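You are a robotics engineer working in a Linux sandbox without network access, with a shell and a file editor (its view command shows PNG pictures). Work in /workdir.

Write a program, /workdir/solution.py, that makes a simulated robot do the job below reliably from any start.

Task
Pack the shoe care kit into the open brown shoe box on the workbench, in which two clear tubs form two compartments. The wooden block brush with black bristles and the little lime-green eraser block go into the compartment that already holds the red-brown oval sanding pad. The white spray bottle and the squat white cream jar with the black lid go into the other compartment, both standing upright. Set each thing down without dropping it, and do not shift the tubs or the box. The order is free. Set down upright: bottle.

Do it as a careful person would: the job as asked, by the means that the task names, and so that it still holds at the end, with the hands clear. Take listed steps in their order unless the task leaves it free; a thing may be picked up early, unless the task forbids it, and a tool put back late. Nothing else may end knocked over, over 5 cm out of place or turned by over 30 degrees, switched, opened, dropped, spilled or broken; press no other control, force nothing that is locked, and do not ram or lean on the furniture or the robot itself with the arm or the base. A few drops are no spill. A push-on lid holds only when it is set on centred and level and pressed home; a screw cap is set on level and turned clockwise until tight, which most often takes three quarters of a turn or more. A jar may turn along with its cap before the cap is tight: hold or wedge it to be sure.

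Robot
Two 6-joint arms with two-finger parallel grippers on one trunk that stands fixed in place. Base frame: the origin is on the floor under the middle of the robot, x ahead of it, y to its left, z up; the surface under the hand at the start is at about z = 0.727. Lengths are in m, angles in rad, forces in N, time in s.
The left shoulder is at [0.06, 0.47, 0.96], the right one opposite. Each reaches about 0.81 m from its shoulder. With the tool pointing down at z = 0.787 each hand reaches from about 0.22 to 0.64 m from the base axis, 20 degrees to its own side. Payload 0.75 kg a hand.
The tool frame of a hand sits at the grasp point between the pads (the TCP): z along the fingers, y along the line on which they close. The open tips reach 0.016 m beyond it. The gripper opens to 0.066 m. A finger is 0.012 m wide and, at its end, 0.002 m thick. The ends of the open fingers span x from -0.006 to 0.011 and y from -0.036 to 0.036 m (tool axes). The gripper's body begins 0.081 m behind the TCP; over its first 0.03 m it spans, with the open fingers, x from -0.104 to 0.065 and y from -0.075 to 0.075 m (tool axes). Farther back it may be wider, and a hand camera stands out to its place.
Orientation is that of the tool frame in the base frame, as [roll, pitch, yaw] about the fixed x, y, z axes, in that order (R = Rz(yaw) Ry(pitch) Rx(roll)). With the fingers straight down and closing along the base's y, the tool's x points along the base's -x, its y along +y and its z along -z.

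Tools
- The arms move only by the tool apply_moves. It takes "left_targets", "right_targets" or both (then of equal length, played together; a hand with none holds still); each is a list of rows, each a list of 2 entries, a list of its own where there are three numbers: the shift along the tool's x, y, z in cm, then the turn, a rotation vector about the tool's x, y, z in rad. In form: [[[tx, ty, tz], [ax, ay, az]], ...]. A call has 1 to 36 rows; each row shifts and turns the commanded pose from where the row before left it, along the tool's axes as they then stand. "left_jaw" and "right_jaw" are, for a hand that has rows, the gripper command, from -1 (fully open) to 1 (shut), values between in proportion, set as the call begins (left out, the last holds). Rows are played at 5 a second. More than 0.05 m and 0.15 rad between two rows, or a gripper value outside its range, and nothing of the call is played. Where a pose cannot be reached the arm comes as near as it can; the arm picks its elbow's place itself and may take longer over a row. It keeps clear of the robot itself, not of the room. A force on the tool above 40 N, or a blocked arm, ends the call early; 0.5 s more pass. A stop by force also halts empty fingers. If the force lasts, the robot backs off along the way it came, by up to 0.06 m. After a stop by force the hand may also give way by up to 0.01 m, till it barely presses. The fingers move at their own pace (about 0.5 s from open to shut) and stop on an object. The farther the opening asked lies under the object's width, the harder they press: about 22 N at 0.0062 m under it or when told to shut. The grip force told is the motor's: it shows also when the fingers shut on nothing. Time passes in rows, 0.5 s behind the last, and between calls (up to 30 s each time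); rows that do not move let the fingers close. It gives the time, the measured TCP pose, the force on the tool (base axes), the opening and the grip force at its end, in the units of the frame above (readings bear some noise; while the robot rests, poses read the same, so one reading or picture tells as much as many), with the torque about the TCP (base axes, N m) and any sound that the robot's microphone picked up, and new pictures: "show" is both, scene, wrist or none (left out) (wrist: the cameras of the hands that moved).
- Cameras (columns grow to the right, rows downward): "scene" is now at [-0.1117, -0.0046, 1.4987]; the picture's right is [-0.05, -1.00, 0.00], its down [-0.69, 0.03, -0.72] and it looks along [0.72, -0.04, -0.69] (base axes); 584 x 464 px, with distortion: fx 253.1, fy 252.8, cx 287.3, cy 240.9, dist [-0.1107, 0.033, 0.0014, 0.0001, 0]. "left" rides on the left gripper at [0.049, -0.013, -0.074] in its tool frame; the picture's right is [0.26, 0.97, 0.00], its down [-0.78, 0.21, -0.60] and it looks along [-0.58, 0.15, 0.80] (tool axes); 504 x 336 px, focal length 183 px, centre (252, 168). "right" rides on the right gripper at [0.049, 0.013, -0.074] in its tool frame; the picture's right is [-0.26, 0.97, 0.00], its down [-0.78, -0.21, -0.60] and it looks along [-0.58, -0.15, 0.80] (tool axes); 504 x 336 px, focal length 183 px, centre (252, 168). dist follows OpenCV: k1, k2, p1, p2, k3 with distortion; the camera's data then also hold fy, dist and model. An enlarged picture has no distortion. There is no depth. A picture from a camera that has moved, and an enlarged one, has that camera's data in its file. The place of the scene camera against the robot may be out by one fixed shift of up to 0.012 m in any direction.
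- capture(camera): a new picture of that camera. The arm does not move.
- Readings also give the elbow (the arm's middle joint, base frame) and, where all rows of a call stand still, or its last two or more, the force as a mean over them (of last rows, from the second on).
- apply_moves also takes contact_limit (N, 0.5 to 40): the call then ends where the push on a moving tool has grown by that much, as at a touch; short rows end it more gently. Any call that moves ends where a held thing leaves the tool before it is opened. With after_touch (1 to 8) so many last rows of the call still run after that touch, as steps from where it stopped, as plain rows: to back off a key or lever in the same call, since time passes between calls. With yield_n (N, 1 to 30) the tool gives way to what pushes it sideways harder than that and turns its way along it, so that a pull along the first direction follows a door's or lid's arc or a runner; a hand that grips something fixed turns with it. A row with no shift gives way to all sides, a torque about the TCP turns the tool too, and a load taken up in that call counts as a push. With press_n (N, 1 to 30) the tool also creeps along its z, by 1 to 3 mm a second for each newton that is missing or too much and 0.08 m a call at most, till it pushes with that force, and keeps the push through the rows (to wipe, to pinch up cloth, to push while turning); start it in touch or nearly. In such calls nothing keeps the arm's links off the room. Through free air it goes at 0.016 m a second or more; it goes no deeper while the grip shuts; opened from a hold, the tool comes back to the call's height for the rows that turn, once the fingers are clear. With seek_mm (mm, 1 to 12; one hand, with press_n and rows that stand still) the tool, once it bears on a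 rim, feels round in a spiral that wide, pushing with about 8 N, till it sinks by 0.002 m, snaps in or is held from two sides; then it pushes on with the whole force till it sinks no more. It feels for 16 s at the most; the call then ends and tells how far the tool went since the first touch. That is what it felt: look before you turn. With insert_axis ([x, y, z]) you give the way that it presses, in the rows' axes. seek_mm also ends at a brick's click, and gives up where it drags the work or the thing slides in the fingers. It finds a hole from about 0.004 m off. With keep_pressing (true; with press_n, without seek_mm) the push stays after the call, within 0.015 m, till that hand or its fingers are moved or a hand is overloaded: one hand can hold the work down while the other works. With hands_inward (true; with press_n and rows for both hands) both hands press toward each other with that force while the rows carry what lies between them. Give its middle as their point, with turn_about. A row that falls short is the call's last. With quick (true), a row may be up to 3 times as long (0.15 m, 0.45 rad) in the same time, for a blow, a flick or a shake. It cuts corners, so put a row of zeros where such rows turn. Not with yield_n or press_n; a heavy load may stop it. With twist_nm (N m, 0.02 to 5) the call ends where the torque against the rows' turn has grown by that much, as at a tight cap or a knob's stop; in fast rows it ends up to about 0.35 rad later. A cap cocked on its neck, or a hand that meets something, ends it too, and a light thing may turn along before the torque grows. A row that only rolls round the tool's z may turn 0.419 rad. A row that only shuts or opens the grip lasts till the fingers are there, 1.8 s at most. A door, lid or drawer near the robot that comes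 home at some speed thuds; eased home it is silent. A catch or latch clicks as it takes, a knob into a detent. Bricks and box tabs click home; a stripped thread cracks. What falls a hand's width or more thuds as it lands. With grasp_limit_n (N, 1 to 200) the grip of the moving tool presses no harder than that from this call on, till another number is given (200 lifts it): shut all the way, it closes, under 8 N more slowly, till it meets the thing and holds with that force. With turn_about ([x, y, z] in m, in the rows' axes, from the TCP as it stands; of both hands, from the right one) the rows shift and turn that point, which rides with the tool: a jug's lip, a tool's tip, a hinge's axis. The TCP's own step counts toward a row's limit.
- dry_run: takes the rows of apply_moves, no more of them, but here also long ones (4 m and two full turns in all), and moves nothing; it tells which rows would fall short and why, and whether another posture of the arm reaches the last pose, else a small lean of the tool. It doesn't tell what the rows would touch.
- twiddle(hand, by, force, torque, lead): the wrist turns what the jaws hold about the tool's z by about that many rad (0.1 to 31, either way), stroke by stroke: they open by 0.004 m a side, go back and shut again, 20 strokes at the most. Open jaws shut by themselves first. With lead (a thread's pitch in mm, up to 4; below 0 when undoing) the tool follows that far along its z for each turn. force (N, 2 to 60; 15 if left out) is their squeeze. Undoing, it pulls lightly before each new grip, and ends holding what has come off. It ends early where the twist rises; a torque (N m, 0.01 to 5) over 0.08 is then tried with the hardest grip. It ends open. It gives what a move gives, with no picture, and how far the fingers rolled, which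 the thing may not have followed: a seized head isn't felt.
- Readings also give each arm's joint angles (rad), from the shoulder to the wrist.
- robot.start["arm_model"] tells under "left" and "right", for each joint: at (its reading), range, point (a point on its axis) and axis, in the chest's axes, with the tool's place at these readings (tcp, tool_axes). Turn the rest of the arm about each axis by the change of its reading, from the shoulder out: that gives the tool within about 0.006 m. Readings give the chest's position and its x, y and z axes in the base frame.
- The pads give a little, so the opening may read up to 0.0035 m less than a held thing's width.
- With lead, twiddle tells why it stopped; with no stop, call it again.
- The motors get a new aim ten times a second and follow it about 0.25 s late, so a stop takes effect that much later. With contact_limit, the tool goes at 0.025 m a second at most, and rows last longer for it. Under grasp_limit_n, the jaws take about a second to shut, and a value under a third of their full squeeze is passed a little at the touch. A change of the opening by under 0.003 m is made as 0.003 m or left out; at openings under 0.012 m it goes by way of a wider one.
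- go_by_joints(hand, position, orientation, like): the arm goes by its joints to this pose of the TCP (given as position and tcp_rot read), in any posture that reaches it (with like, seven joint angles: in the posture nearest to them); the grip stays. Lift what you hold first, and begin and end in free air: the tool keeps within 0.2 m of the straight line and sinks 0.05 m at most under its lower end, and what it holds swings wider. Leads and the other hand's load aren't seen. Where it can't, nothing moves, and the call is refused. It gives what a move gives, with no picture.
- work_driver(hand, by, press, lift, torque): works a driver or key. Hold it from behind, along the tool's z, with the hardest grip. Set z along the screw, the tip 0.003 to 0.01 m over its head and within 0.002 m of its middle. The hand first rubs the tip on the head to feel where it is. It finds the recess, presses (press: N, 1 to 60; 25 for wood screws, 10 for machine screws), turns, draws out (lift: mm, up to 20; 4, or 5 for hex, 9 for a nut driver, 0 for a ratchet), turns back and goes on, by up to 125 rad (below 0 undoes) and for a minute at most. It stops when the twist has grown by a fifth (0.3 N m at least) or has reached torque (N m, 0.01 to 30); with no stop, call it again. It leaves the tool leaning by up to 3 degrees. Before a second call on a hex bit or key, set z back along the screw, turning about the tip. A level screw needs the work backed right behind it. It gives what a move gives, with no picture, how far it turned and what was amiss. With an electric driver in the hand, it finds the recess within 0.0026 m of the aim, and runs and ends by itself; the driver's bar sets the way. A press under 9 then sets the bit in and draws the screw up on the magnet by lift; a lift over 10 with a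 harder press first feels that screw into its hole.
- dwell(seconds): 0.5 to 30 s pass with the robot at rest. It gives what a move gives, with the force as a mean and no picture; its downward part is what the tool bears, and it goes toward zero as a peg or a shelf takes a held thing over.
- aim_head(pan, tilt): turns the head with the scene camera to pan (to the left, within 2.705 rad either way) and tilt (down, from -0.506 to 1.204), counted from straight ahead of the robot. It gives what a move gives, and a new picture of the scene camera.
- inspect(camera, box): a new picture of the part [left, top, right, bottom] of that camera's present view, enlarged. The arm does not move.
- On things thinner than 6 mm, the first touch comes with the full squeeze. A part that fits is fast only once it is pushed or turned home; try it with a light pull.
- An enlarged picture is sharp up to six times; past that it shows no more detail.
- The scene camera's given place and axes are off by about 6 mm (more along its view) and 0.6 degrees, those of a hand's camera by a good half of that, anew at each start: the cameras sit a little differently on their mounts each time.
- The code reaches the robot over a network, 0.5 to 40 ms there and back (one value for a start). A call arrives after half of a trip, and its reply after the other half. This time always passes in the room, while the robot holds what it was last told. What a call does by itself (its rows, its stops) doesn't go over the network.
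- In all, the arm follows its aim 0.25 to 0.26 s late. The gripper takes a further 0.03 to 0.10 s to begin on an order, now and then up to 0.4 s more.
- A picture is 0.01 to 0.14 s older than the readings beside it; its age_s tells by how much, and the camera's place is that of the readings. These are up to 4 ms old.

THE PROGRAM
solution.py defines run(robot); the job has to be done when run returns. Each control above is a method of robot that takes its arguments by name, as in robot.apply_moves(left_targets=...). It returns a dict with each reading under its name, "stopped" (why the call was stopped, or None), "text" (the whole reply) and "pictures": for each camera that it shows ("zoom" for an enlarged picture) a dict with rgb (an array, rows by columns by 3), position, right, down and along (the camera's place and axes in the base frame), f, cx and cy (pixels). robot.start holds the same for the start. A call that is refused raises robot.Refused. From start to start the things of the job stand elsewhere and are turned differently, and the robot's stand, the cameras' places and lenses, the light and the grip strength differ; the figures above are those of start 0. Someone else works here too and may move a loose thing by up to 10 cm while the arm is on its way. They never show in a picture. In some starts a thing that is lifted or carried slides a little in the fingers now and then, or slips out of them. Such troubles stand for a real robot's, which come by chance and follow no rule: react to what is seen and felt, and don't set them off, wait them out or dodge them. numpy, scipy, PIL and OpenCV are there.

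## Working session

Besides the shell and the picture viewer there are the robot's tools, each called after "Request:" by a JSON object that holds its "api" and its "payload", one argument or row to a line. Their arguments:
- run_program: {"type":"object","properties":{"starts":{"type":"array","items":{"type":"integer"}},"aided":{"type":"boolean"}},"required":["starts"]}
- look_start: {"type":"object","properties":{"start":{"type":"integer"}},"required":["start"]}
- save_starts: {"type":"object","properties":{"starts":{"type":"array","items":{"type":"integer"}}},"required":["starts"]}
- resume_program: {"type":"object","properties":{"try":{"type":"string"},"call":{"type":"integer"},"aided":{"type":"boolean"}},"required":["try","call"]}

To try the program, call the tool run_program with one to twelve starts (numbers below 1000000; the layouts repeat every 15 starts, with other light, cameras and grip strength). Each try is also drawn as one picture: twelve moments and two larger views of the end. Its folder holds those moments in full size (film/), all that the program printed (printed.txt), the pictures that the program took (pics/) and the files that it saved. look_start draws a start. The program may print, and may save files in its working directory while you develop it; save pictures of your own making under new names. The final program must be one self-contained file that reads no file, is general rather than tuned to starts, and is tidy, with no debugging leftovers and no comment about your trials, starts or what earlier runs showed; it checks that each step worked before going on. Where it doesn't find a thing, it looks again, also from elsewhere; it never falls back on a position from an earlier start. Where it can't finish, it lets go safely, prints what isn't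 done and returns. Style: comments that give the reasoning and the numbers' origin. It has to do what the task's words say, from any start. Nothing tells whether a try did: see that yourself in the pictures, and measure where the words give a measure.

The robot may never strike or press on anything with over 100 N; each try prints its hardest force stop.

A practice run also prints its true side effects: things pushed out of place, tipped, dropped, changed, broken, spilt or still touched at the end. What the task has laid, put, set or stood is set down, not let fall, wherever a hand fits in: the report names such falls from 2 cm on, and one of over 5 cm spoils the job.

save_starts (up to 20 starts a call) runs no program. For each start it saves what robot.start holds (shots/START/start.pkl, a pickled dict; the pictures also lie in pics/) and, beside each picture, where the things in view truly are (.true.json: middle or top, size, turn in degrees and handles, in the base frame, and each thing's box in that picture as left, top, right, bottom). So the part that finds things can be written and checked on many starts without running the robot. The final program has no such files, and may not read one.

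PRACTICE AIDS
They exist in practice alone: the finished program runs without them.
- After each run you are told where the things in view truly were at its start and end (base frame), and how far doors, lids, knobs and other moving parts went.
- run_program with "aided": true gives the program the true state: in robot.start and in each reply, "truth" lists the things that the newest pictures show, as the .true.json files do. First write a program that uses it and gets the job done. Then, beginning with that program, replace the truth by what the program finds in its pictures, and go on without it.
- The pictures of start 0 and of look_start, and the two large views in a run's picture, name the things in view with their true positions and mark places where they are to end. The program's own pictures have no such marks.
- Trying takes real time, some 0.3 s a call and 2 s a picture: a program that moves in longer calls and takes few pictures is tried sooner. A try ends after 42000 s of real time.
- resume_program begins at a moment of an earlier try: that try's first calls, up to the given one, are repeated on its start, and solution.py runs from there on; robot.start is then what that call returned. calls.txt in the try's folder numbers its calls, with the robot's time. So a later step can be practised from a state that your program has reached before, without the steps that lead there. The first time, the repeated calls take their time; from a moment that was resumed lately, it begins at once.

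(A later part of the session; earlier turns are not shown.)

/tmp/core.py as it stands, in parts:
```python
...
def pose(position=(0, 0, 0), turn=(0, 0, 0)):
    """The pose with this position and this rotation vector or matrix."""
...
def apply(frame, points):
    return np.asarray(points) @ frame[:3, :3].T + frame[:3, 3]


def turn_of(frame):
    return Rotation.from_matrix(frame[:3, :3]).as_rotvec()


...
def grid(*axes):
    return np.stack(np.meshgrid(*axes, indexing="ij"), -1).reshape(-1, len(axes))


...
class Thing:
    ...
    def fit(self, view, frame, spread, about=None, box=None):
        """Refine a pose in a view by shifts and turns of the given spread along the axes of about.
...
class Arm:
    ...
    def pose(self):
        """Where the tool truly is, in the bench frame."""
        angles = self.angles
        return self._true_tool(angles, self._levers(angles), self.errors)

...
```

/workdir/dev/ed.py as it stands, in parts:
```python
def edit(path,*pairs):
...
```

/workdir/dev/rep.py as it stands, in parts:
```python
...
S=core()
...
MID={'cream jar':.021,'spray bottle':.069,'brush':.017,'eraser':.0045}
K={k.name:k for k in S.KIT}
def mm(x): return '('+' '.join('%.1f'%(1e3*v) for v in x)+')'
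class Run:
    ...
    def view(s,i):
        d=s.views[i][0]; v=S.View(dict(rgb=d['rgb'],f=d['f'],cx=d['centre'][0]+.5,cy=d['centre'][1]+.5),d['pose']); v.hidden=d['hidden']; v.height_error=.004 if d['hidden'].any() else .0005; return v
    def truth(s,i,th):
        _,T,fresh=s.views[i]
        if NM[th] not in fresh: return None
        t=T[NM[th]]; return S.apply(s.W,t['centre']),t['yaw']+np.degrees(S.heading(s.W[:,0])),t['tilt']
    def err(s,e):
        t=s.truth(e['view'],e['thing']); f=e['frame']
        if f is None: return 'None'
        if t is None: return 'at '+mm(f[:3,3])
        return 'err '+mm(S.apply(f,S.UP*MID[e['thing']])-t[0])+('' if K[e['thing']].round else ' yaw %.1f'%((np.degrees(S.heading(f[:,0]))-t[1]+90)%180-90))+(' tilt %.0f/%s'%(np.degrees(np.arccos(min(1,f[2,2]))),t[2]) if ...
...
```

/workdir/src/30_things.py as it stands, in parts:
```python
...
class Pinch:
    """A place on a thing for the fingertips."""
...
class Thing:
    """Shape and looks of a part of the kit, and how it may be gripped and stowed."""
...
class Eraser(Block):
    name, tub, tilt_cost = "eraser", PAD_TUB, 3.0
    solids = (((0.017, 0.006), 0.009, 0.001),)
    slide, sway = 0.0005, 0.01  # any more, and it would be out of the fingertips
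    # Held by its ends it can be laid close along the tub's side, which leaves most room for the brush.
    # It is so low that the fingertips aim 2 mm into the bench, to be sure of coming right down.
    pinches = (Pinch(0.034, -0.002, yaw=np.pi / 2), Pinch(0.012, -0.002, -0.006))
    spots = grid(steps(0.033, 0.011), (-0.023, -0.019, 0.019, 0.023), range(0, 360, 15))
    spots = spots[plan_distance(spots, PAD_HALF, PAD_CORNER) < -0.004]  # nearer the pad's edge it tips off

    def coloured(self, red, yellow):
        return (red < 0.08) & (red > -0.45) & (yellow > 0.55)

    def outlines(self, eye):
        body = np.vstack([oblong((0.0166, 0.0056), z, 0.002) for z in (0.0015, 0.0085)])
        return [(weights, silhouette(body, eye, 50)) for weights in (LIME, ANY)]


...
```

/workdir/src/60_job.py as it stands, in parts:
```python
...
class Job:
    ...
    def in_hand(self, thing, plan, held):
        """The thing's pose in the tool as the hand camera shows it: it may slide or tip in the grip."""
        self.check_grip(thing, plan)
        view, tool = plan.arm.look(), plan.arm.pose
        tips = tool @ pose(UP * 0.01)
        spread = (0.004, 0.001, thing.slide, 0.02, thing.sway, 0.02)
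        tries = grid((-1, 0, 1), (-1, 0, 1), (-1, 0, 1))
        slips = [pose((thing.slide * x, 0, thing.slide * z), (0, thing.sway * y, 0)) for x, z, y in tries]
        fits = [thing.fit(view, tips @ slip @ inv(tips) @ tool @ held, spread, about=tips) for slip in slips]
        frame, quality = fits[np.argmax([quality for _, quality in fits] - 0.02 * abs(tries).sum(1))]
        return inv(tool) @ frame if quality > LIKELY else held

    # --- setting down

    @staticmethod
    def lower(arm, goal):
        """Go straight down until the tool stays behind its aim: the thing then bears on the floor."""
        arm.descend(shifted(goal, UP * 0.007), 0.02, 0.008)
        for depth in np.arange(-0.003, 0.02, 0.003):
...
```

Request:
{"api": "run_program", "payload": {
  "starts": [9,24,99939,671049,250239,11,6,3],
  "aided": true
}}

```text
start 9: the program ran to its end; ended at 367 s after 228 calls; force stops 1, the hardest at 40 N; side effects: none; picture: runs/031_start9/film.png
truly, at the start (base frame, m): brown shoe cream jar middle [0.45, 0.34, 0.748], turned -90.0 degrees; suds box top [0.5, 0.17, 0.735], turned -90.0 degrees; black bristle brush middle [0.284, -0.217, 0.744], turned 139.0 degrees; rinse box top [0.5, 0.03, 0.735], turned -90.0 degrees; lime eraser block middle [0.259, -0.001, 0.731], turned 1.0 degrees; shoe cleaner bottle middle [0.264, 0.294, 0.796], turned -53.0 degrees; shoe cleaner spray button middle [0.264, 0.294, 0.886], slid to -0.0 (shut 0.0, open 0.006); shoe cleaner spray top middle [0.264, 0.294, 0.863], turned -53.0 degrees; cream jar lid middle [0.45, 0.34, 0.766], turned -90.0 degrees; rinse water box middle [0.5, 0.03, 0.762], turned -90.0 degrees; oval sanding pad middle [0.5, 0.03, 0.737], turned -90.0 degrees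; brown shoe box middle [0.5, 0.1, 0.78], turned -90.0 degrees; soapy water box middle [0.5, 0.17, 0.76], turned -90.0 degrees; sneaker tongue middle [0.758, 0.167, 0.837], turned to 6.0 degrees (shut 0.0, open 115.0); black trainer middle [0.533, -0.35, 0.779], turned 90.0 degrees
truly, at the end (base frame, m): brown shoe cream jar middle [0.526, 0.176, 0.756], turned -11.0 degrees; suds box top [0.5, 0.17, 0.735], turned -90.0 degrees; black bristle brush middle [0.501, 0.031, 0.756], turned -157.0 degrees; rinse box top [0.501, 0.029, 0.735], turned -90.0 degrees; lime eraser block middle [0.538, 0.01, 0.744], turned 16.0 degrees; shoe cleaner bottle middle [0.465, 0.165, 0.804], turned 167.0 degrees; brown shoe box lid middle [0.34, -0.43, 0.742], turned -90.0 degrees; sponge middle [0.535, -0.605, 0.743]
truly, parts that move: shoe cleaner spray button slides from 0 (shut) to 6 (open) mm: -0 at the start, -0 to -0 on the way, -0 at the end; sneaker tongue turns from 0 (shut) to 115 (open) degrees: 6 at the start, 6 to 6 on the way, 6 at the end; shoe dryer door turns from 0 (shut) to 115 (open) degrees: 0 at the start, 0 to 0 on the way, 0 at the end; dryer heat dial turns from -50 (shut) to 50 (open) degrees: -50 at the start, -50 to -50 on the way, -50 at the end
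robot time 367 s, 228 calls, cpu 54 s

start 24: the program ran to its end; ended at 367 s after 228 calls; force stops 0; side effects: none; picture: runs/031_start24/film.png
truly, at the start (base frame, m): brown shoe cream jar middle [0.45, 0.34, 0.748], turned -90.0 degrees; suds box top [0.5, 0.17, 0.735], turned -90.0 degrees; black bristle brush middle [0.284, -0.217, 0.744], turned 139.0 degrees; rinse box top [0.5, 0.03, 0.735], turned -90.0 degrees; lime eraser block middle [0.259, -0.001, 0.731], turned 1.0 degrees; shoe cleaner bottle middle [0.264, 0.294, 0.796], turned -53.0 degrees; shoe cleaner spray button middle [0.264, 0.294, 0.886], slid to -0.0 (shut 0.0, open 0.006); shoe cleaner spray top middle [0.264, 0.294, 0.863], turned -53.0 degrees; cream jar lid middle [0.45, 0.34, 0.766], turned -90.0 degrees; soapy water box middle [0.5, 0.17, 0.76], turned -90.0 degrees; rinse water box middle [0.5, 0.03, 0.762], turned -90.0 degrees; brown shoe box middle [0.5, 0.1, 0.78], turned -90.0 degrees; oval sanding pad middle [0.5, 0.03, 0.737], turned -90.0 degrees
truly, at the end (base frame, m): brown shoe cream jar middle [0.531, 0.174, 0.756], turned -10.0 degrees; suds box top [0.501, 0.17, 0.735], turned -90.0 degrees; black bristle brush middle [0.512, 0.034, 0.756], turned 24.0 degrees; rinse box top [0.503, 0.031, 0.735], turned -90.0 degrees; lime eraser block middle [0.547, 0.012, 0.743], turned 20.0 degrees; shoe cleaner bottle middle [0.466, 0.156, 0.804], turned 17.0 degrees; brown shoe box lid middle [0.34, -0.43, 0.742], turned -90.0 degrees; sponge middle [0.535, -0.605, 0.743]; dryer heat dial middle [0.536, -0.869, 0.959], turned to -50.0 degrees (shut -50.0, open 50.0); shoe dryer door middle [0.535, -0.816, 0.836], turned to 0.0 degrees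 (shut 0.0, open 115.0)
truly, parts that move: shoe cleaner spray button slides from 0 (shut) to 6 (open) mm: -0 at the start, -0 to -0 on the way, -0 at the end; shoe dryer door turns from 0 (shut) to 115 (open) degrees: 0 at the start, 0 to 0 on the way, 0 at the end; sneaker tongue turns from 0 (shut) to 115 (open) degrees: 6 at the start, 6 to 6 on the way, 6 at the end; dryer heat dial turns from -50 (shut) to 50 (open) degrees: -50 at the start, -50 to -50 on the way, -50 at the end
robot time 367 s, 228 calls, cpu 54 s

start 99939: the program ran to its end; ended at 372 s after 229 calls; force stops 0; side effects: none; picture: runs/031_start99939/film.png
truly, at the start (base frame, m): brown shoe cream jar middle [0.45, 0.34, 0.748], turned -90.0 degrees; suds box top [0.5, 0.17, 0.735], turned -90.0 degrees; black bristle brush middle [0.284, -0.217, 0.744], turned 139.0 degrees; rinse box top [0.5, 0.03, 0.735], turned -90.0 degrees; lime eraser block middle [0.259, -0.001, 0.731], turned 1.0 degrees; shoe cleaner bottle middle [0.264, 0.294, 0.796], turned -53.0 degrees; shoe cleaner spray button middle [0.264, 0.294, 0.886], slid to -0.0 (shut 0.0, open 0.006); shoe cleaner spray top middle [0.264, 0.294, 0.863], turned -53.0 degrees; rinse water box middle [0.5, 0.03, 0.762], turned -90.0 degrees; oval sanding pad middle [0.5, 0.03, 0.737], turned -90.0 degrees; brown shoe box middle [0.5, 0.1, 0.78], turned -90.0 degrees; cream jar lid middle [0.45, 0.34, 0.766], turned -90.0 degrees; soapy water box middle [0.5, 0.17, 0.76], turned -90.0 degrees; black trainer middle [0.533, -0.35, 0.779], turned 90.0 degrees
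truly, at the end (base frame, m): brown shoe cream jar middle [0.53, 0.174, 0.756], turned -10.0 degrees; suds box top [0.501, 0.169, 0.735], turned -90.0 degrees; black bristle brush middle [0.51, 0.033, 0.756], turned -156.0 degrees; rinse box top [0.5, 0.029, 0.735], turned -90.0 degrees; lime eraser block middle [0.537, 0.014, 0.744], turned 17.0 degrees; shoe cleaner bottle middle [0.467, 0.161, 0.804], turned 167.0 degrees; brown shoe box lid middle [0.34, -0.43, 0.742], turned -90.0 degrees; sponge middle [0.535, -0.605, 0.743]
truly, parts that move: shoe cleaner spray button slides from 0 (shut) to 6 (open) mm: -0 at the start, -0 to -0 on the way, -0 at the end; shoe dryer door turns from 0 (shut) to 115 (open) degrees: 0 at the start, 0 to 0 on the way, 0 at the end; sneaker tongue turns from 0 (shut) to 115 (open) degrees: 6 at the start, 6 to 6 on the way, 6 at the end; dryer heat dial turns from -50 (shut) to 50 (open) degrees: -50 at the start, -50 to -50 on the way, -50 at the end
robot time 372 s, 229 calls, cpu 56 s

start 671049: the program ran to its end; ended at 361 s after 226 calls; force stops 0; side effects: none; picture: runs/031_start671049/film.png
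truly, at the start (base frame, m): brown shoe cream jar middle [0.45, 0.34, 0.748], turned -90.0 degrees; suds box top [0.5, 0.17, 0.735], turned -90.0 degrees; black bristle brush middle [0.284, -0.217, 0.744], turned 139.0 degrees; rinse box top [0.5, 0.03, 0.735], turned -90.0 degrees; lime eraser block middle [0.259, -0.001, 0.731], turned 1.0 degrees; shoe cleaner bottle middle [0.264, 0.294, 0.796], turned -53.0 degrees; shoe cleaner spray button middle [0.264, 0.294, 0.886], slid to -0.0 (shut 0.0, open 0.006); shoe cleaner spray top middle [0.264, 0.294, 0.863], turned -53.0 degrees; cream jar lid middle [0.45, 0.34, 0.766], turned -90.0 degrees; soapy water box middle [0.5, 0.17, 0.76], turned -90.0 degrees; brown shoe box middle [0.5, 0.1, 0.78], turned -90.0 degrees; rinse water box middle [0.5, 0.03, 0.762], turned -90.0 degrees; oval sanding pad middle [0.5, 0.03, 0.737], turned -90.0 degrees; sneaker tongue middle [0.758, 0.168, 0.837], turned to 6.0 degrees (shut 0.0, open 115.0)
truly, at the end (base frame, m): brown shoe cream jar middle [0.531, 0.173, 0.756], turned -8.0 degrees; suds box top [0.501, 0.17, 0.735], turned -90.0 degrees; black bristle brush middle [0.501, 0.031, 0.756], turned 24.0 degrees; rinse box top [0.501, 0.029, 0.735], turned -90.0 degrees; lime eraser block middle [0.541, 0.009, 0.744], turned 17.0 degrees; shoe cleaner bottle middle [0.466, 0.157, 0.804], turned -24.0 degrees; brown shoe box lid middle [0.34, -0.43, 0.742], turned -90.0 degrees; sponge middle [0.535, -0.605, 0.743]
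truly, parts that move: shoe cleaner spray button slides from 0 (shut) to 6 (open) mm: -0 at the start, -0 to -0 on the way, -0 at the end; sneaker tongue turns from 0 (shut) to 115 (open) degrees: 6 at the start, 6 to 6 on the way, 6 at the end; dryer heat dial turns from -50 (shut) to 50 (open) degrees: -50 at the start, -50 to -50 on the way, -50 at the end; shoe dryer door turns from 0 (shut) to 115 (open) degrees: 0 at the start, 0 to 0 on the way, 0 at the end
robot time 361 s, 226 calls, cpu 52 s

start 250239: the program ran to its end; ended at 386 s after 233 calls; force stops 1, the hardest at 40 N; side effects: none; picture: runs/031_start250239/film.png
truly, at the start (base frame, m): brown shoe cream jar middle [0.45, 0.34, 0.748], turned -90.0 degrees; suds box top [0.5, 0.17, 0.735], turned -90.0 degrees; black bristle brush middle [0.284, -0.217, 0.744], turned 139.0 degrees; rinse box top [0.5, 0.03, 0.735], turned -90.0 degrees; lime eraser block middle [0.259, -0.001, 0.731], turned 1.0 degrees; shoe cleaner bottle middle [0.264, 0.294, 0.796], turned -53.0 degrees; shoe cleaner spray button middle [0.264, 0.294, 0.886], slid to -0.0 (shut 0.0, open 0.006); shoe cleaner spray top middle [0.264, 0.294, 0.863], turned -53.0 degrees; rinse water box middle [0.5, 0.03, 0.762], turned -90.0 degrees; oval sanding pad middle [0.5, 0.03, 0.737], turned -90.0 degrees; brown shoe box middle [0.5, 0.1, 0.78], turned -90.0 degrees; cream jar lid middle [0.45, 0.34, 0.766], turned -90.0 degrees; soapy water box middle [0.5, 0.17, 0.76], turned -90.0 degrees; black trainer middle [0.533, -0.35, 0.779], turned 90.0 degrees
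truly, at the end (base frame, m): brown shoe cream jar middle [0.53, 0.173, 0.756], turned -11.0 degrees; suds box top [0.501, 0.171, 0.735], turned -90.0 degrees; black bristle brush middle [0.507, 0.032, 0.756], turned 24.0 degrees; rinse box top [0.501, 0.03, 0.735], turned -90.0 degrees; lime eraser block middle [0.542, 0.006, 0.743], turned 175.0 degrees; shoe cleaner bottle middle [0.47, 0.156, 0.804], turned -154.0 degrees; brown shoe box lid middle [0.34, -0.43, 0.742], turned -90.0 degrees; sponge middle [0.535, -0.605, 0.743]
truly, parts that move: shoe cleaner spray button slides from 0 (shut) to 6 (open) mm: -0 at the start, -0 to -0 on the way, -0 at the end; shoe dryer door turns from 0 (shut) to 115 (open) degrees: 0 at the start, 0 to 0 on the way, 0 at the end; sneaker tongue turns from 0 (shut) to 115 (open) degrees: 6 at the start, 6 to 6 on the way, 6 at the end; dryer heat dial turns from -50 (shut) to 50 (open) degrees: -50 at the start, -50 to -50 on the way, -50 at the end
robot time 386 s, 233 calls, cpu 54 s

start 11: the program ran to its end; ended at 370 s after 233 calls; force stops 1, the hardest at 40 N; side effects: none; picture: runs/031_start11/film.png
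truly, at the start (base frame, m): brown shoe cream jar middle [0.5, 0.24, 0.748], turned -90.0 degrees; suds box top [0.55, 0.07, 0.735], turned -90.0 degrees; black bristle brush middle [0.316, -0.179, 0.744], turned -138.0 degrees; rinse box top [0.55, -0.07, 0.735], turned -90.0 degrees; lime eraser block middle [0.316, -0.03, 0.731], turned -149.0 degrees; shoe cleaner bottle middle [0.294, 0.065, 0.796], turned 137.0 degrees; shoe cleaner spray button middle [0.294, 0.065, 0.886], slid to -0.0 (shut 0.0, open 0.006); shoe cleaner spray top middle [0.294, 0.065, 0.863], turned 137.0 degrees; rinse water box middle [0.55, -0.07, 0.762], turned -90.0 degrees; cream jar lid middle [0.5, 0.24, 0.766], turned -90.0 degrees; brown shoe box middle [0.55, 0.0, 0.78], turned -90.0 degrees; oval sanding pad middle [0.55, -0.07, 0.737], turned -90.0 degrees; soapy water box middle [0.55, 0.07, 0.76], turned -90.0 degrees
truly, at the end (base frame, m): brown shoe cream jar middle [0.586, 0.059, 0.756], turned -109.0 degrees; suds box top [0.551, 0.069, 0.735], turned -90.0 degrees; black bristle brush middle [0.554, -0.076, 0.756], turned 174.0 degrees; lime eraser block middle [0.564, -0.046, 0.744], turned -179.0 degrees; shoe cleaner bottle middle [0.52, 0.077, 0.804], turned -162.0 degrees; brown shoe box lid middle [0.39, -0.53, 0.742], turned -90.0 degrees
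truly, parts that move: shoe cleaner spray button slides from 0 (shut) to 6 (open) mm: -0 at the start, -0 to -0 on the way, -0 at the end; sneaker tongue turns from 0 (shut) to 115 (open) degrees: 6 at the start, 6 to 6 on the way, 6 at the end
robot time 370 s, 233 calls, cpu 50 s

start 6: the program ran to its end; ended at 385 s after 225 calls; force stops 0; side effects: none; picture: runs/031_start6/film.png
truly, at the start (base frame, m): brown shoe cream jar middle [0.4, 0.29, 0.748], turned -90.0 degrees; suds box top [0.45, 0.12, 0.735], turned -90.0 degrees; black bristle brush middle [0.318, -0.231, 0.744], turned 86.0 degrees; rinse box top [0.45, -0.02, 0.735], turned -90.0 degrees; lime eraser block middle [0.307, -0.114, 0.731], turned 2.0 degrees; shoe cleaner bottle middle [0.246, 0.171, 0.796], turned 83.0 degrees; shoe cleaner spray button middle [0.246, 0.171, 0.886], slid to -0.0 (shut 0.0, open 0.006); shoe cleaner spray top middle [0.246, 0.171, 0.863], turned 83.0 degrees; cream jar lid middle [0.4, 0.29, 0.766], turned -90.0 degrees; soapy water box middle [0.45, 0.12, 0.76], turned -90.0 degrees; brown shoe box middle [0.45, 0.05, 0.78], turned -90.0 degrees; rinse water box middle [0.45, -0.02, 0.762], turned -90.0 degrees; oval sanding pad middle [0.45, -0.02, 0.737], turned -90.0 degrees; sneaker tongue middle [0.708, 0.118, 0.837], turned to 6.0 degrees (shut 0.0, open 115.0)
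truly, at the end (base frame, m): brown shoe cream jar middle [0.48, 0.124, 0.756], turned -9.0 degrees; suds box top [0.451, 0.12, 0.735], turned -90.0 degrees; black bristle brush middle [0.443, -0.01, 0.756], turned 7.0 degrees; rinse box top [0.451, -0.02, 0.735], turned -90.0 degrees; lime eraser block middle [0.49, -0.034, 0.744], turned -2.0 degrees; shoe cleaner bottle middle [0.419, 0.106, 0.804], turned -147.0 degrees; brown shoe box lid middle [0.29, -0.48, 0.742], turned -90.0 degrees; sponge middle [0.485, -0.655, 0.743]; black trainer middle [0.483, -0.4, 0.779], turned 90.0 degrees
truly, parts that move: shoe cleaner spray button slides from 0 (shut) to 6 (open) mm: -0 at the start, -0 to -0 on the way, -0 at the end; sneaker tongue turns from 0 (shut) to 115 (open) degrees: 6 at the start, 6 to 6 on the way, 6 at the end; shoe dryer door turns from 0 (shut) to 115 (open) degrees: 0 at the start, 0 to 0 on the way, 0 at the end
robot time 385 s, 225 calls, cpu 75 s

start 3: the program ran to its end; ended at 368 s after 226 calls; force stops 0; side effects: none; picture: runs/031_start3/film.png
truly, at the start (base frame, m): brown shoe cream jar middle [0.45, 0.29, 0.748], turned -90.0 degrees; suds box top [0.5, 0.12, 0.735], turned -90.0 degrees; black bristle brush middle [0.397, -0.235, 0.744], turned 53.0 degrees; rinse box top [0.5, -0.02, 0.735], turned -90.0 degrees; lime eraser block middle [0.348, -0.121, 0.731], turned -16.0 degrees; shoe cleaner bottle middle [0.25, 0.092, 0.796], turned -50.0 degrees; shoe cleaner spray button middle [0.25, 0.092, 0.886], slid to -0.0 (shut 0.0, open 0.006); shoe cleaner spray top middle [0.25, 0.092, 0.863], turned -50.0 degrees; cream jar lid middle [0.45, 0.29, 0.766], turned -90.0 degrees; rinse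 water box middle [0.5, -0.02, 0.762], turned -90.0 degrees; soapy water box middle [0.5, 0.12, 0.76], turned -90.0 degrees; brown shoe box middle [0.5, 0.05, 0.78], turned -90.0 degrees; oval sanding pad middle [0.5, -0.02, 0.737], turned -90.0 degrees; black trainer middle [0.533, -0.4, 0.779], turned 90.0 degrees; brown shoe box lid middle [0.34, -0.48, 0.742], turned -90.0 degrees
truly, at the end (base frame, m): brown shoe cream jar middle [0.532, 0.118, 0.756], turned -90.0 degrees; suds box top [0.501, 0.119, 0.735], turned -90.0 degrees; black bristle brush middle [0.495, -0.025, 0.756], turned 162.0 degrees; rinse box top [0.5, -0.02, 0.735], turned -90.0 degrees; lime eraser block middle [0.527, 0.002, 0.744], turned 2.0 degrees; shoe cleaner bottle middle [0.468, 0.127, 0.804], turned 171.0 degrees; brown shoe box lid middle [0.34, -0.48, 0.742], turned -90.0 degrees; sponge middle [0.535, -0.655, 0.743]; black trainer middle [0.533, -0.4, 0.779], turned 90.0 degrees
truly, parts that move: shoe cleaner spray button slides from 0 (shut) to 6 (open) mm: -0 at the start, -0 to -0 on the way, -0 at the end; sneaker tongue turns from 0 (shut) to 115 (open) degrees: 6 at the start, 6 to 6 on the way, 6 at the end
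robot time 368 s, 226 calls, cpu 56 s
```

```bash
cd /workdir && python dev/summ.py 031 | cut -c1-190; for r in 24 671049 250239 6; do echo == $r; python dev/rep.py 031_start$r plan,final,inhand,release,view,move,gap 2>&1 | sed -n '/PLAN eraser/,/PLAN brush/p' | grep -v -e "take:" -e "travel:" | tail -13 | cut -c1-220; done
```

```text
== 031_start11
cal right q0.65 [ 0.9  0.7 -0.5 -1.9 -1.2 -1.8] [-10   5   5  -4   4  -1   2   3  -7   4   2   0   3   3]
165 extra stops so far: 1, the hardest at 40 N | stopped in row 3 (right hand): the force on the tool passed its limit at 40 N (the readings are from afte ['call', 'move', 'descend', 'carry'
== 031_start24
108 inhand eraser v40 q0.52 err (-2.3 1.3 4.8) yaw -0.8 tilt 6/0 slide (8.1 1.1 1.2) [-0.3  0.   0.7]
157 inhand brush v54 q0.72 err (-2.8 0.8 -3.9) yaw -0.9 tilt 20/12 slide (3.7 0.6 -0.0) [ 0.1 -8.6  0.2]
163 inhand brush v56 q0.91 err (-3.4 -0.3 0.6) yaw 0.1 tilt 9/8 slide (1.2 0.4 -1.8) [-0.2 -1.6 -0.9]
181 fit eraser v58 q0.38 err (-4.3 -0.9 -0.5) yaw 2.6 tilt 0/17 confirm<inspect_tub
181 fit eraser v58 q0.38 err (-4.3 -0.9 -0.5) yaw 2.6 tilt 0/17 seek<inspect_tub
== 031_start250239
109 inhand eraser v40 q0.45 err (-4.7 1.6 1.6) yaw -0.7 slide (-0.3 -0.1 2.2) [ 0. -0.  0.]
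161 inhand brush v54 q0.76 err (-4.0 0.9 -4.3) yaw -0.1 tilt 19/10 slide (4.5 0.7 -0.3) [ 0.4 -8.9 -0.1]
167 inhand brush v56 q0.86 err (-5.0 -0.3 2.0) yaw -0.2 tilt 8/8 slide (1.9 0.6 -2.7) [ 0.4 -1.3 -0.8]
181 extra stops so far: 1, the hardest at 40 N | stopped in row 1 (right hand): the force on the tool passed its limit at 40 N (the readings are from afte ['call', 'move', 'let_go', 'pack']
== 031_start3
123 release eraser high 0.004
== 031_start6
cal right q0.67 [ 1.   0.4  0.  -3.4 -0.6 -3.2] [-11   1   0  -8  -1  -3   0   2  -3   6   3   3  -1   2]
106 fit spray bottle v39 q0.18 err (-0.4 0.1 0.0) confirm<follow
108 inhand eraser v40 q0.45 err (-4.7 -0.9 4.6) yaw -1.3 tilt 5/0 slide (2.9 -0.6 3.9) [0.1 0.1 0.3]
116 inhand eraser v43 q0.40 err (-3.4 -2.3 3.2) yaw -1.1 tilt 12/7 slide (2.4 -0.8 3.9) [ 0.1  0.8 -0.3]
== 031_start671049
157 inhand brush v54 q0.73 err (-3.6 0.3 -4.3) yaw -0.4 tilt 20/11 slide (5.4 0.7 0.1) [ 0.1 -9.6  0.3]
163 inhand brush v56 q0.85 err (-4.0 -0.4 1.2) yaw -0.1 tilt 8/7 slide (1.5 0.5 -1.0) [ 0.  -1.4 -0.2]
== 031_start9
107 inhand eraser v40 q0.56 err (-0.8 0.7 4.3) yaw -0.5 tilt 5/0 slide (8.0 1.1 1.6) [-0.4  0.   1. ]
156 inhand brush v54 q0.79 err (-4.3 -0.0 -4.4) yaw -0.6 tilt 21/11 slide (6.0 0.6 -0.5) [-0.  -9.1 -0.5]
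159 extra stops so far: 1, the hardest at 40 N | stopped in row 3 (right hand): the force on the tool passed its limit at 40 N (the readings are from afte ['call', 'move', 'descend', 'carry'
164 inhand brush v56 q0.94 err (-2.6 0.1 1.0) yaw -0.3 tilt 7/7 slide (0.6 0.3 -0.4) [ 0.3  0.2 -1. ]
== 031_start99939
116 inhand eraser v43 q0.80 err (-2.9 -4.4 -1.8) yaw -0.8 tilt 11/12 slide (4.7 -0.8 4.3) [0.1 0.2 0.1]
== 24
110 inhand eraser v41 q0.39 err (-1.4 -0.2 3.4) yaw 0.1 tilt 11/17 slide (8.4 1.4 1.3) [-0.1  0.   0.4]
110 final eraser (532.8 10.5 746.8) yaw -165 tilt 11 clear (4.0 15.8 9.9 14.3)
112 carry: 856[1 1 -1] 836[-1 0 1] 816[0 0 0] 796[0 0 -5] 
116 inhand eraser v43 q0.42 err (-1.9 -1.4 3.4) yaw -0.4 tilt 12/17 slide (7.4 1.4 1.3) [-0.4  0.   1.1]
117 lower: 788[-1 -1 -1] 776[0 0 -1] 768[0 0 0] 764[0 -1 2] 761[1 -1 5] 758[3 -1 8] 
123 SHIFT oval sanding pad(2.0 -1.0)
123 release [(' block', [0.538, 0.01, 0.748], 0.739, 17)]
124 let_go: 766[1 0 2] 
125 gap l 41 -> 40.5
126 let_go: 792[1 0 3] 822[0 1 -1] 941[-5 5 2] 
129 gap l 66 -> 65.5
130 inspect_tub: 941[-2 -1 -2] 
135 PLAN brush right c1.71 lean 25 {'width': 0.036, 'z': 0.021, 'ahead': 0.02, 'yaw': 0.0, 'cost': 0.3}
== 671049
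110 inhand eraser v41 q0.68 err (-2.4 -2.0 0.4) yaw -1.1 tilt 11/12 slide (4.1 -0.2 3.5) [0.  0.7 0. ]
110 final eraser (532.9 10.6 746.8) yaw -165 tilt 11 clear (9.8 16.1 9.0 14.3)
112 carry: 857[0 0 0] 837[0 0 0] 817[-1 -1 0] 797[-1 3 -3] 
116 inhand eraser v43 q0.75 err (-1.9 -3.0 -0.1) yaw -0.8 tilt 12/12 slide (3.7 -0.3 4.1) [-0.1  0.8  0.4]
117 lower: 789[0 0 0] 777[1 0 0] 769[0 1 -1] 765[-1 1 -2] 762[0 -1 1] 759[1 -2 3] 756[2 -3 7] 
124 SHIFT oval sanding pad(3.0 -3.0)
124 release [(' block', [0.538, 0.01, 0.747], 0.739, 13)]
125 let_go: 763[1 -1 1] 
126 gap l 41 -> 40.9
127 let_go: 790[0 -1 -1] 820[1 0 -1] 941[-4 3 3] 
130 gap l 66 -> 66.0
131 inspect_tub: 941[0 -1 -2] 
136 PLAN brush right c1.69 lean 25 {'width': 0.036, 'z': 0.021, 'ahead': 0.02, 'yaw': 0.0, 'cost': 0.3}
== 250239
109 final eraser (533.8 11.7 745.6) yaw -1 tilt 12 clear (6.2 6.0 25.3 18.7)
112 inhand eraser v41 q0.42 err (-1.5 -0.9 -0.4) yaw -0.5 tilt 12/12 slide (-0.4 -0.3 2.2) [0.1 0.  0.1]
112 final eraser (533.8 11.7 745.6) yaw -1 tilt 12 clear (6.4 6.1 25.3 18.7)
114 carry: 853[0 0 -2] 833[0 1 -4] 813[-1 0 1] 793[-2 0 -1] 
118 inhand eraser v43 q0.45 err (-1.4 -0.7 -0.6) yaw -0.6 tilt 12/12 slide (-0.4 -0.6 2.3) [0.1 0.1 0.2]
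119 lower: 785[0 0 -5] 773[0 0 1] 765[1 -1 5] 761[2 -2 4] 758[1 -1 2] 755[1 0 2] 752[2 -1 5] 
126 release [(' block', [0.537, 0.011, 0.745], 0.739, 12)]
127 let_go: 757[0 0 0] 759[2 -2 5] 
129 gap l 19 -> 18.8
130 let_go: 788[0 0 -1] 818[1 -1 -1] 941[-7 5 5] 
133 gap l 66 -> 66.0
134 inspect_tub: 941[1 1 0] 
139 PLAN brush right c2.17 lean 25 {'width': 0.036, 'z': 0.021, 'ahead': 0.02, 'yaw': 0.0, 'cost': 0.3}
== 6
108 final eraser (484.2 -38.1 745.6) yaw -0 tilt 12 clear (7.3 8.4 28.6 18.7)
110 inhand eraser v41 q0.38 err (-2.7 -1.8 3.3) yaw -1.0 tilt 12/7 slide (2.4 -0.8 3.9) [ 0.1  0.2 -0. ]
110 final eraser (484.2 -38.1 745.6) yaw -0 tilt 12 clear (7.5 8.3 28.1 18.7)
112 carry: 856[-1 0 -3] 836[0 1 3] 816[1 0 4] 796[0 1 4] 
116 inhand eraser v43 q0.40 err (-3.4 -2.3 3.2) yaw -1.1 tilt 12/7 slide (2.4 -0.8 3.9) [ 0.1  0.8 -0.3]
117 lower: 788[0 -1 2] 776[-1 -1 -1] 768[0 -1 0] 764[0 0 0] 761[0 0 2] 758[1 0 5] 
123 release [(' block', [0.489, -0.036, 0.744], 0.738, 8)]
124 let_go: 763[0 0 0] 764[0 1 0] 
126 gap l 19 -> 19.0
127 let_go: 790[-2 2 -9] 820[0 2 -1] 942[-7 10 1] 
130 gap l 66 -> 65.5
131 inspect_tub: 941[-1 2 -3] 
136 PLAN brush right c0.77 lean 15 {'width': 0.036, 'z': 0.021, 'ahead': 0.0, 'yaw': 0.0, 'cost': 0.0}
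```

```bash
cd /workdir && for r in 24 9 99939 671049; do echo == $r; python dev/rep.py 031_start$r plan,fit,inhand,move,gap,cal 2>&1 | sed -n '/cal left/p;/PLAN eraser/,/inhand eraser/p' | cut -c1-220; done; python dev/rep.py 031_start9 pics 37 38 40 53 54 56
```

```text
== 24
20 cal left q0.68 [ 0.2 -0.1  0.4 -0.9 -2.4 -1.6] [-2 -6 -2 -1  1  3  2 -2  1  7  0 -9  7  2]
89 PLAN eraser left c1.41 lean 20 {'width': 0.034, 'z': -0.002, 'ahead': 0.0, 'yaw': 1.5707963267948966, 'cost': 0.0}
90 travel: 941[0 0 2] 
91 fit eraser v36 q0.59 err (-2.9 -1.1 0.5) yaw 0.3 confirm<follow
91 fit brush v36 q0.61 err (-3.0 -3.7 0.1) yaw 1.8 confirm<follow
92 travel: 941[-1 2 -3] 
93 gap l 54 -> 53.6
94 take: 815[-1 -1 2] 800[0 1 1] 
96 fit eraser v37 q0.58 err (-2.0 -4.9 -2.6) yaw 0.4 confirm<track
97 take: 778[1 -1 0] 763[0 -1 0] 
99 fit eraser v38 q0.76 err (-4.0 -1.6 2.0) yaw 0.5 confirm<track
100 take: 759[1 -1 1] 755[0 1 0] 748[1 0 3] 744[2 -1 7] 751[0 0 0] 
105 gap l 0 -> 30.7
106 fit spray bottle v39 q0.83 err (-0.6 0.3 0.2) confirm<follow
107 carry: 771[-1 0 -7] 
108 inhand eraser v40 q0.52 err (-2.3 1.3 4.8) yaw -0.8 tilt 6/0 slide (8.1 1.1 1.2) [-0.3  0.   0.7]
== 9
20 cal left q0.71 [ 0.3 -0.   0.1 -0.9 -2.4 -1.7] [-5  8  2  3  5  3  1 -1  0  4 -1  1  1  1]
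88 PLAN eraser left c1.14 lean 20 {'width': 0.034, 'z': -0.002, 'ahead': 0.0, 'yaw': 1.5707963267948966, 'cost': 0.0}
89 travel: 941[0 0 0] 
90 fit eraser v36 q0.61 err (-1.8 -1.9 0.5) yaw 0.1 confirm<follow
90 fit brush v36 q0.66 err (-1.9 -5.7 0.1) yaw 1.6 confirm<follow
91 travel: 941[1 1 2] 
92 gap l 54 -> 53.6
93 take: 815[-1 0 2] 800[0 1 0] 
95 fit eraser v37 q0.55 err (-1.3 -3.8 -0.4) yaw -0.1 confirm<track
96 take: 779[0 -1 0] 764[-1 0 -1] 
98 fit eraser v38 q0.81 err (-2.6 -2.3 1.8) yaw -0.1 confirm<track
99 take: 759[1 -1 1] 755[0 1 0] 748[0 -1 3] 744[1 -2 7] 751[0 0 0] 
104 gap l 0 -> 30.6
105 fit spray bottle v39 q0.83 err (-0.6 0.3 0.2) confirm<follow
106 carry: 771[-1 1 -6] 
107 inhand eraser v40 q0.56 err (-0.8 0.7 4.3) yaw -0.5 tilt 5/0 slide (8.0 1.1 1.6) [-0.4  0.   1. ]
== 99939
20 cal left q0.74 [ 0.1 -0.1  0.1 -0.9 -2.3 -1.6] [-3 -2  1  0 -3  1 -4  0  1  5  0  2  0  0]
89 PLAN eraser left c0.96 lean 20 {'width': 0.034, 'z': -0.002, 'ahead': 0.0, 'yaw': 1.5707963267948966, 'cost': 0.0}
90 travel: 942[-1 2 2] 
91 fit eraser v36 q0.63 err (-2.6 -2.5 0.5) yaw 1.8 confirm<follow
91 fit brush v36 q0.73 err (-2.3 -6.9 0.0) yaw 1.5 confirm<follow
92 travel: 942[0 4 -2] 
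93 gap l 54 -> 53.6
94 take: 816[-1 0 2] 801[0 0 0] 
96 fit eraser v37 q0.60 err (-3.8 -1.3 2.0) yaw -0.3 confirm<track
97 take: 780[1 1 -1] 765[-1 0 1] 
99 fit eraser v38 q0.74 err (-3.5 -1.9 0.9) yaw 0.1 confirm<track
100 take: 760[0 -1 1] 756[0 0 0] 747[0 0 0] 743[1 -2 4] 747[1 -1 0] 
105 gap l 0 -> 30.0
106 fit spray bottle v39 q0.82 err (-0.7 0.3 0.1) confirm<follow
107 carry: 769[0 0 -4] 
108 inhand eraser v40 q0.82 err (-3.0 -1.1 1.3) yaw -1.3 tilt 1/1 slide (5.2 -0.1 2.9) [ 0.1  0.1 -0.2]
== 671049
20 cal left q0.77 [ 0.3 -0.1 -0.  -0.9 -2.4 -1.5] [ 3 13  3  0  0  2  0 -3 -1  0 -1 -5  0  1]
88 PLAN eraser left c1.20 lean 20 {'width': 0.034, 'z': -0.002, 'ahead': 0.0, 'yaw': 1.5707963267948966, 'cost': 0.0}
89 travel: 941[-3 2 0] 
90 fit eraser v36 q0.63 err (-2.6 -0.1 0.5) yaw 0.7 confirm<follow
90 fit brush v36 q0.74 err (-2.4 -2.0 0.0) yaw 1.9 confirm<follow
91 travel: 941[0 -1 1] 
92 gap l 54 -> 54.1
93 take: 815[0 -1 2] 800[1 -1 0] 
95 fit eraser v37 q0.65 err (-2.5 -0.2 2.1) yaw 0.4 confirm<track
96 take: 780[1 0 2] 765[-1 1 -1] 
98 fit eraser v38 q0.79 err (-2.1 -2.0 0.0) yaw 0.5 confirm<track
99 take: 759[0 -2 1] 755[-1 0 -1] 755[1 0 0] 748[1 -1 1] 744[2 -1 5] 749[0 0 0] 
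105 gap l 0 -> 31.0
106 fit spray bottle v39 q0.81 err (-0.4 0.3 0.2) confirm<follow
107 carry: 770[-1 3 -6] 
108 inhand eraser v40 q0.77 err (-2.4 0.2 1.8) yaw -1.1 tilt 6/6 slide (4.2 -0.2 2.9) [ 0.1  0.1 -0.1]
```

View /tmp/o.png

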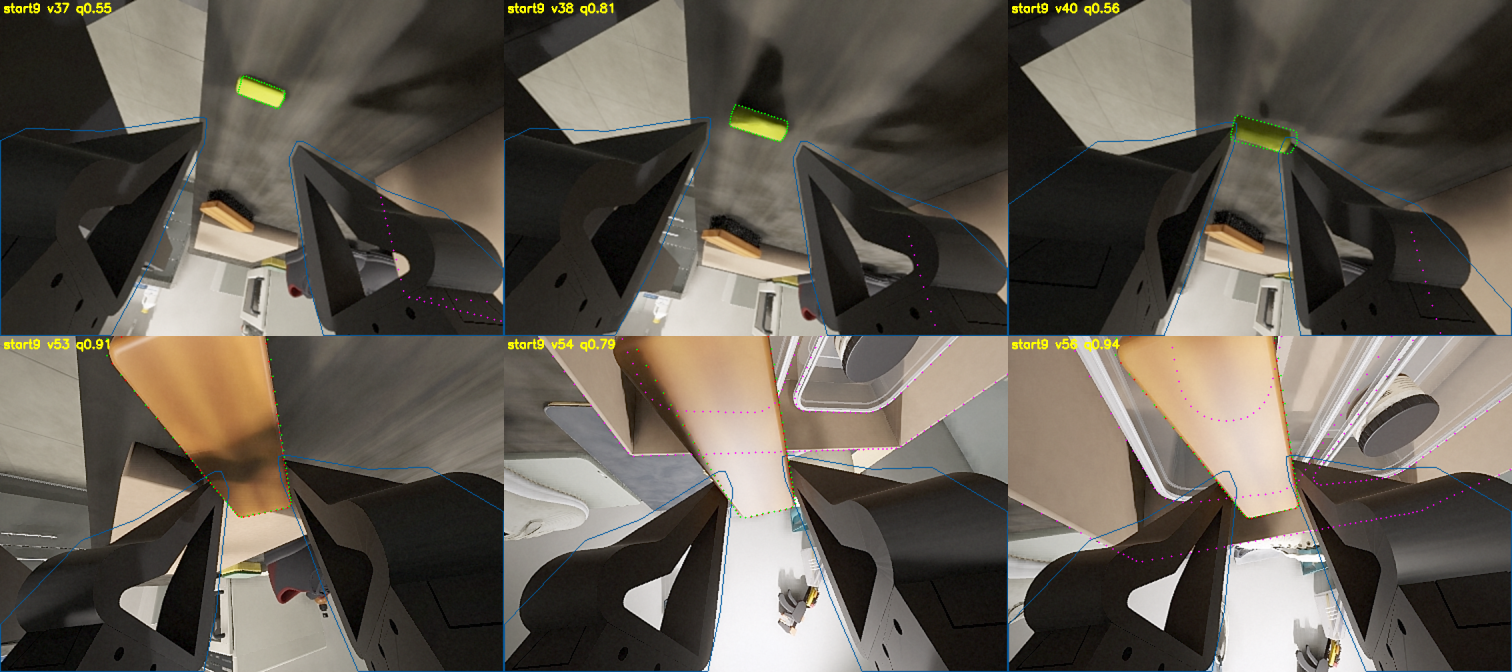

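```bash
cd /workdir && cat > /tmp/t7.py <<'E'
import sys,glob,os; sys.path.insert(0,'/workdir/dev')
from rep import *
rows=[]
for d in sorted(glob.glob('/workdir/runs/0[123]*/log.pkl')):
    try: ev=pickle.load(open(d,'rb'))['ev']
    except Exception as x: continue
    plan=None
    for e in ev:
        if e['kind']=='plan': plan=e
        if e['kind']=='inhand' and e['thing']=='eraser' and plan and 'nominal' in e:
            dd=e['held']@inv(e['nominal']); sl=S.apply(dd,[0,0,.01])-[0,0,.01]; lean=plan['lean']
            b=e['before']@inv(e['nominal']) if 'before' in e else np.eye(4)
            own=lambda v:(inv(e['nominal'])[:3,:3]@v)
            rows.append((d.split('/')[3],plan['arm'][0],plan['pinch']['width']*1e3,np.degrees(lean),*(own(sl)*1e3),*(own(b[:3,3])*1e3),e['q'])); plan=None
for w in (34,12):
  for lean in (5,10,15,20,25,30):
    r=[x for x in rows if round(x[2])==w and round(x[3])==lean]
    if r: i=5 if w==34 else 4; print(w,lean,len(r),'back',sorted(round(-x[i]) for x in r),'pre',np.mean([-x[i+3] for x in r]).round(1),'z',np.mean([x[6] for x in r]).round(1))
E
python /tmp/t7.py
```

```text
34 10 21 back [-2, -2, 0, 0, 0, 0, 0, 0, 1, 1, 1, 1, 1, 1, 1, 2, 2, 3, 4, 5, 5] pre 1.5 z -2.7
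34 15 20 back [-3, -1, -1, -1, 0, 0, 0, 0, 0, 0, 1, 1, 1, 2, 2, 2, 2, 3, 3, 3] pre 0.7 z -2.2
34 20 22 back [-1, -1, 0, 0, 1, 1, 1, 1, 1, 1, 1, 2, 2, 2, 2, 2, 3, 3, 3, 4, 7, 7] pre 1.5 z -3.3
12 15 2 back [-2, -2] pre -1.9 z -4.3
12 20 5 back [-1, 0, 0, 1, 2] pre -0.0 z -2.7
12 25 1 back [0] pre 0.3 z 0.0
```

```bash
cd /workdir && cat > /tmp/t8.py <<'E'
import sys,glob,os; sys.path.insert(0,'/workdir/dev')
from rep import *
for d in sorted(glob.glob('/workdir/runs/0[123]*/log.pkl')):
    try: r=Run(d.split('/')[3])
    except Exception: continue
    for e in r.ev:
        if e['kind']=='inhand' and 'before' in e:
            dd=e['held']@inv(e['before']); sl=S.apply(dd,[0,0,.01])-[0,0,.01]
            if norm(sl)>.004 or norm(S.turn_of(dd))>.07:
                th=K[e['thing']]; v=r.view(e['view']); tool=e['frame']@inv(e['held']); tips=tool@S.pose(S.UP*.01)
                f,q=th.fit(v,tool@e['before'],(0.004, 0.001, th.slide, 0.02, th.sway, 0.02),about=tips); d0=inv(tool)@f@inv(e['before'])
                print(r.name,e['thing'],'v',e['view'],'q%.2f'%e['q'],mm(sl),'%.0f'%np.degrees(S.turn_of(dd)[1]),r.err(e) if r.W is not None else '','| noslip q%.2f %.0f'%(q,np.degrees(S.turn_of(d0)[1])))
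E
python /tmp/t8.py
```

```text
010_start1 eraser v 38 q0.87 (-3.4 -0.0 6.7) 0 err (-1.3 7.5 -5.6) yaw -0.5 tilt 4/4 | noslip q0.56 0
010_start1 eraser v 40 q0.84 (-3.4 -0.0 7.5) 0 err (-2.3 11.0 -13.0) yaw -0.8 | noslip q0.79 0
016_start123460 brush v 54 q0.78 (-2.6 0.5 3.4) 0 err (-0.9 1.1 1.3) yaw -0.1 tilt 1/1 | noslip q0.73 -0
016_start31338 brush v 56 q0.69 (3.2 0.6 -2.7) -1 err (-5.7 0.6 1.3) yaw 0.4 tilt 8/10 | noslip q0.65 -0
018_start1 cream jar v 33 q0.63 (-1.8 -0.3 11.1) -3 err (-2.0 0.2 4.1) tilt 2/0 | noslip q0.55 -6
018_start1 spray bottle v 99 q0.60 (1.8 -0.1 10.3) 0 err (-1.7 -0.8 9.7) | noslip q0.40 1
018_start1 spray bottle v 100 q0.76 (1.3 -0.1 6.6) -1 err (-0.9 0.9 2.2) tilt 1/1 | noslip q0.48 0
018_start8 spray bottle v 100 q0.70 (2.2 -0.2 16.4) -0 err (-1.7 -1.0 3.5) | noslip q0.51 0
031_start24 eraser v 40 q0.52 (4.1 1.0 0.1) 0 err (-2.3 1.3 4.8) yaw -0.8 tilt 6/0 | noslip q0.19 -0
031_start24 brush v 54 q0.72 (4.9 0.2 0.2) -8 err (-2.8 0.8 -3.9) yaw -0.9 tilt 20/12 | noslip q0.68 1
031_start24 brush v 56 q0.91 (-2.5 -0.1 -1.3) 7 err (-3.4 -0.3 0.6) yaw 0.1 tilt 9/8 | noslip q0.62 2
031_start250239 brush v 54 q0.76 (4.9 0.3 0.4) -9 err (-4.0 0.9 -4.3) yaw -0.1 tilt 19/10 | noslip q0.68 0
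031_start250239 brush v 56 q0.86 (-2.5 -0.0 -1.8) 8 err (-5.0 -0.3 2.0) yaw -0.2 tilt 8/8 | noslip q0.58 3
031_start671049 brush v 54 q0.73 (6.1 0.3 -0.5) -9 err (-3.6 0.3 -4.3) yaw -0.4 tilt 20/11 | noslip q0.65 -0
031_start671049 brush v 56 q0.85 (-3.8 -0.2 -0.3) 8 err (-4.0 -0.4 1.2) yaw -0.1 tilt 8/7 | noslip q0.55 4
031_start9 brush v 54 q0.79 (5.1 0.1 -0.3) -10 err (-4.3 -0.0 -4.4) yaw -0.6 tilt 21/11 | noslip q0.71 -1
031_start9 brush v 56 q0.94 (-5.2 -0.2 1.0) 9 err (-2.6 0.1 1.0) yaw -0.3 tilt 7/7 | noslip q0.91 8
```

```bash
cd /workdir && PYTHONPATH=dev python -B - <<'E'
from ed import edit
edit('src/30_things.py',
("""    # It is so low that the fingertips aim 2 mm into the bench, to be sure of coming right down.
    pinches = (Pinch(0.034, -0.002, yaw=np.pi / 2), Pinch(0.012, -0.002, -0.006))
""","""    # It is so low that the fingertips aim 2 mm into the bench, to be sure of coming right down,
    # and short of its middle, since leaning fingers slide ahead as they meet the bench.
    pinches = (Pinch(0.034, -0.002, -0.0015, np.pi / 2), Pinch(0.012, -0.002, -0.006))
"""))
edit('src/60_job.py',
("""        tries = grid((-1, 0, 1), (-1, 0, 1), (-1, 0, 1))
""","""        return inv(tool) @ frame if""","""        slips = [pose((thing.slide * x, 0, thing.slide * z), (0, thing.sway * y, 0))
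                 for x, z, y in itertools.product((-1, 0, 1), repeat=3)]
        fits = [thing.fit(view, tips @ slip @ inv(tips) @ tool @ held, spread, about=tips) for slip in slips]

        def merit(fit):
            \"\"\"A shadow's edge can pass for the outline, so a slip has to fit clearly better than none.\"\"\"
            slip = inv(tips) @ fit[0] @ inv(tool @ held) @ tips
            return fit[1] - 0.02 * norm(slip[:3, 3]) / thing.slide - 0.1 * norm(turn_of(slip)) / Thing.sway

        frame, quality = max(fits, key=merit)
"""))
E
sed -n '/def in_hand/,/# --- setting/p' src/60_job.py
cat > /tmp/t8.py <<'E'
import sys,glob,os,types; sys.path.insert(0,'/workdir/dev')
from rep import *
ds=sorted(glob.glob('/workdir/runs/0[123]*/log.pkl'))[int(sys.argv[1])::2]
out=[]
for d in ds:
    if d.split('/')[3]<'016': continue
    try: r=Run(d.split('/')[3])
    except Exception: continue
    for e in r.ev:
        if e['kind']=='inhand' and 'before' in e and r.W is not None:
            th=K[e['thing']]; v=r.view(e['view']); tool=e['frame']@inv(e['held'])
            arm=types.SimpleNamespace(look=lambda:v,pose=tool); J=types.SimpleNamespace(check_grip=lambda *a:None)
            h=S.Job.in_hand(J,th,types.SimpleNamespace(arm=arm),e['before']); t=r.truth(e['view'],e['thing'])
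            if t is None: continue
            er=[norm(S.apply(tool@x,S.UP*MID[e['thing']])-t[0]) for x in (e['held'],h)]; out.append((e['thing'],*er))
            if abs(er[0]-er[1])>.002 or norm(S.turn_of(h@inv(e['held'])))>.05: print(r.name,e['thing'],e['view'],r.err(e),'->',r.err(dict(e,frame=tool@h)),flush=True)
for n in K: print(n,np.mean([o[1:] for o in out if o[0]==n],0)*1e3)
E
(python /tmp/t8.py 0 > /tmp/a.txt & python /tmp/t8.py 1 > /tmp/b.txt; wait); cat /tmp/a.txt /tmp/b.txt
```

```text
    def in_hand(self, thing, plan, held):
        """The thing's pose in the tool as the hand camera shows it: it may slide or tip in the grip."""
        self.check_grip(thing, plan)
        view, tool = plan.arm.look(), plan.arm.pose
        tips = tool @ pose(UP * 0.01)
        spread = (0.004, 0.001, thing.slide, 0.02, thing.sway, 0.02)
        slips = [pose((thing.slide * x, 0, thing.slide * z), (0, thing.sway * y, 0))
                 for x, z, y in itertools.product((-1, 0, 1), repeat=3)]
        fits = [thing.fit(view, tips @ slip @ inv(tips) @ tool @ held, spread, about=tips) for slip in slips]

        def merit(fit):
            """A shadow's edge can pass for the outline, so a slip has to fit clearly better than none."""
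            slip = inv(tips) @ fit[0] @ inv(tool @ held) @ tips
            return fit[1] - 0.02 * norm(slip[:3, 3]) / thing.slide - 0.1 * norm(turn_of(slip)) / Thing.sway

        frame, quality = max(fits, key=merit)
        return inv(tool) @ frame if quality > LIKELY else held

    # --- setting down
031_start250239 brush 54 err (-4.0 0.9 -4.3) yaw -0.1 tilt 19/10 -> err (-2.6 1.1 1.0) yaw 0.0 tilt 10/10
031_start9 brush 54 err (-4.3 -0.0 -4.4) yaw -0.6 tilt 21/11 -> err (-5.1 -0.7 0.8) yaw 0.3 tilt 12/11
cream jar [1.6509 1.6468]
eraser [3.4709 3.4203]
brush [2.2004 2.2017]
spray bottle [1.7911 1.8647]
016_start31338 brush 56 err (-5.7 0.6 1.3) yaw 0.4 tilt 8/10 -> err (-3.1 0.4 1.0) yaw -0.0 tilt 8/10
016_start50275 brush 55 err (-2.0 2.3 2.3) yaw -0.5 tilt 6/9 -> err (-4.6 2.1 2.8) yaw -0.2 tilt 6/9
031_start24 brush 54 err (-2.8 0.8 -3.9) yaw -0.9 tilt 20/12 -> err (0.7 1.8 0.8) yaw 0.2 tilt 11/12
031_start671049 brush 54 err (-3.6 0.3 -4.3) yaw -0.4 tilt 20/11 -> err (-0.8 1.1 0.4) yaw -0.0 tilt 11/11
cream jar [1.4958 1.4924]
eraser [3.315  3.2861]
brush [2.6998 2.6508]
spray bottle [1.8199 1.9033]
```

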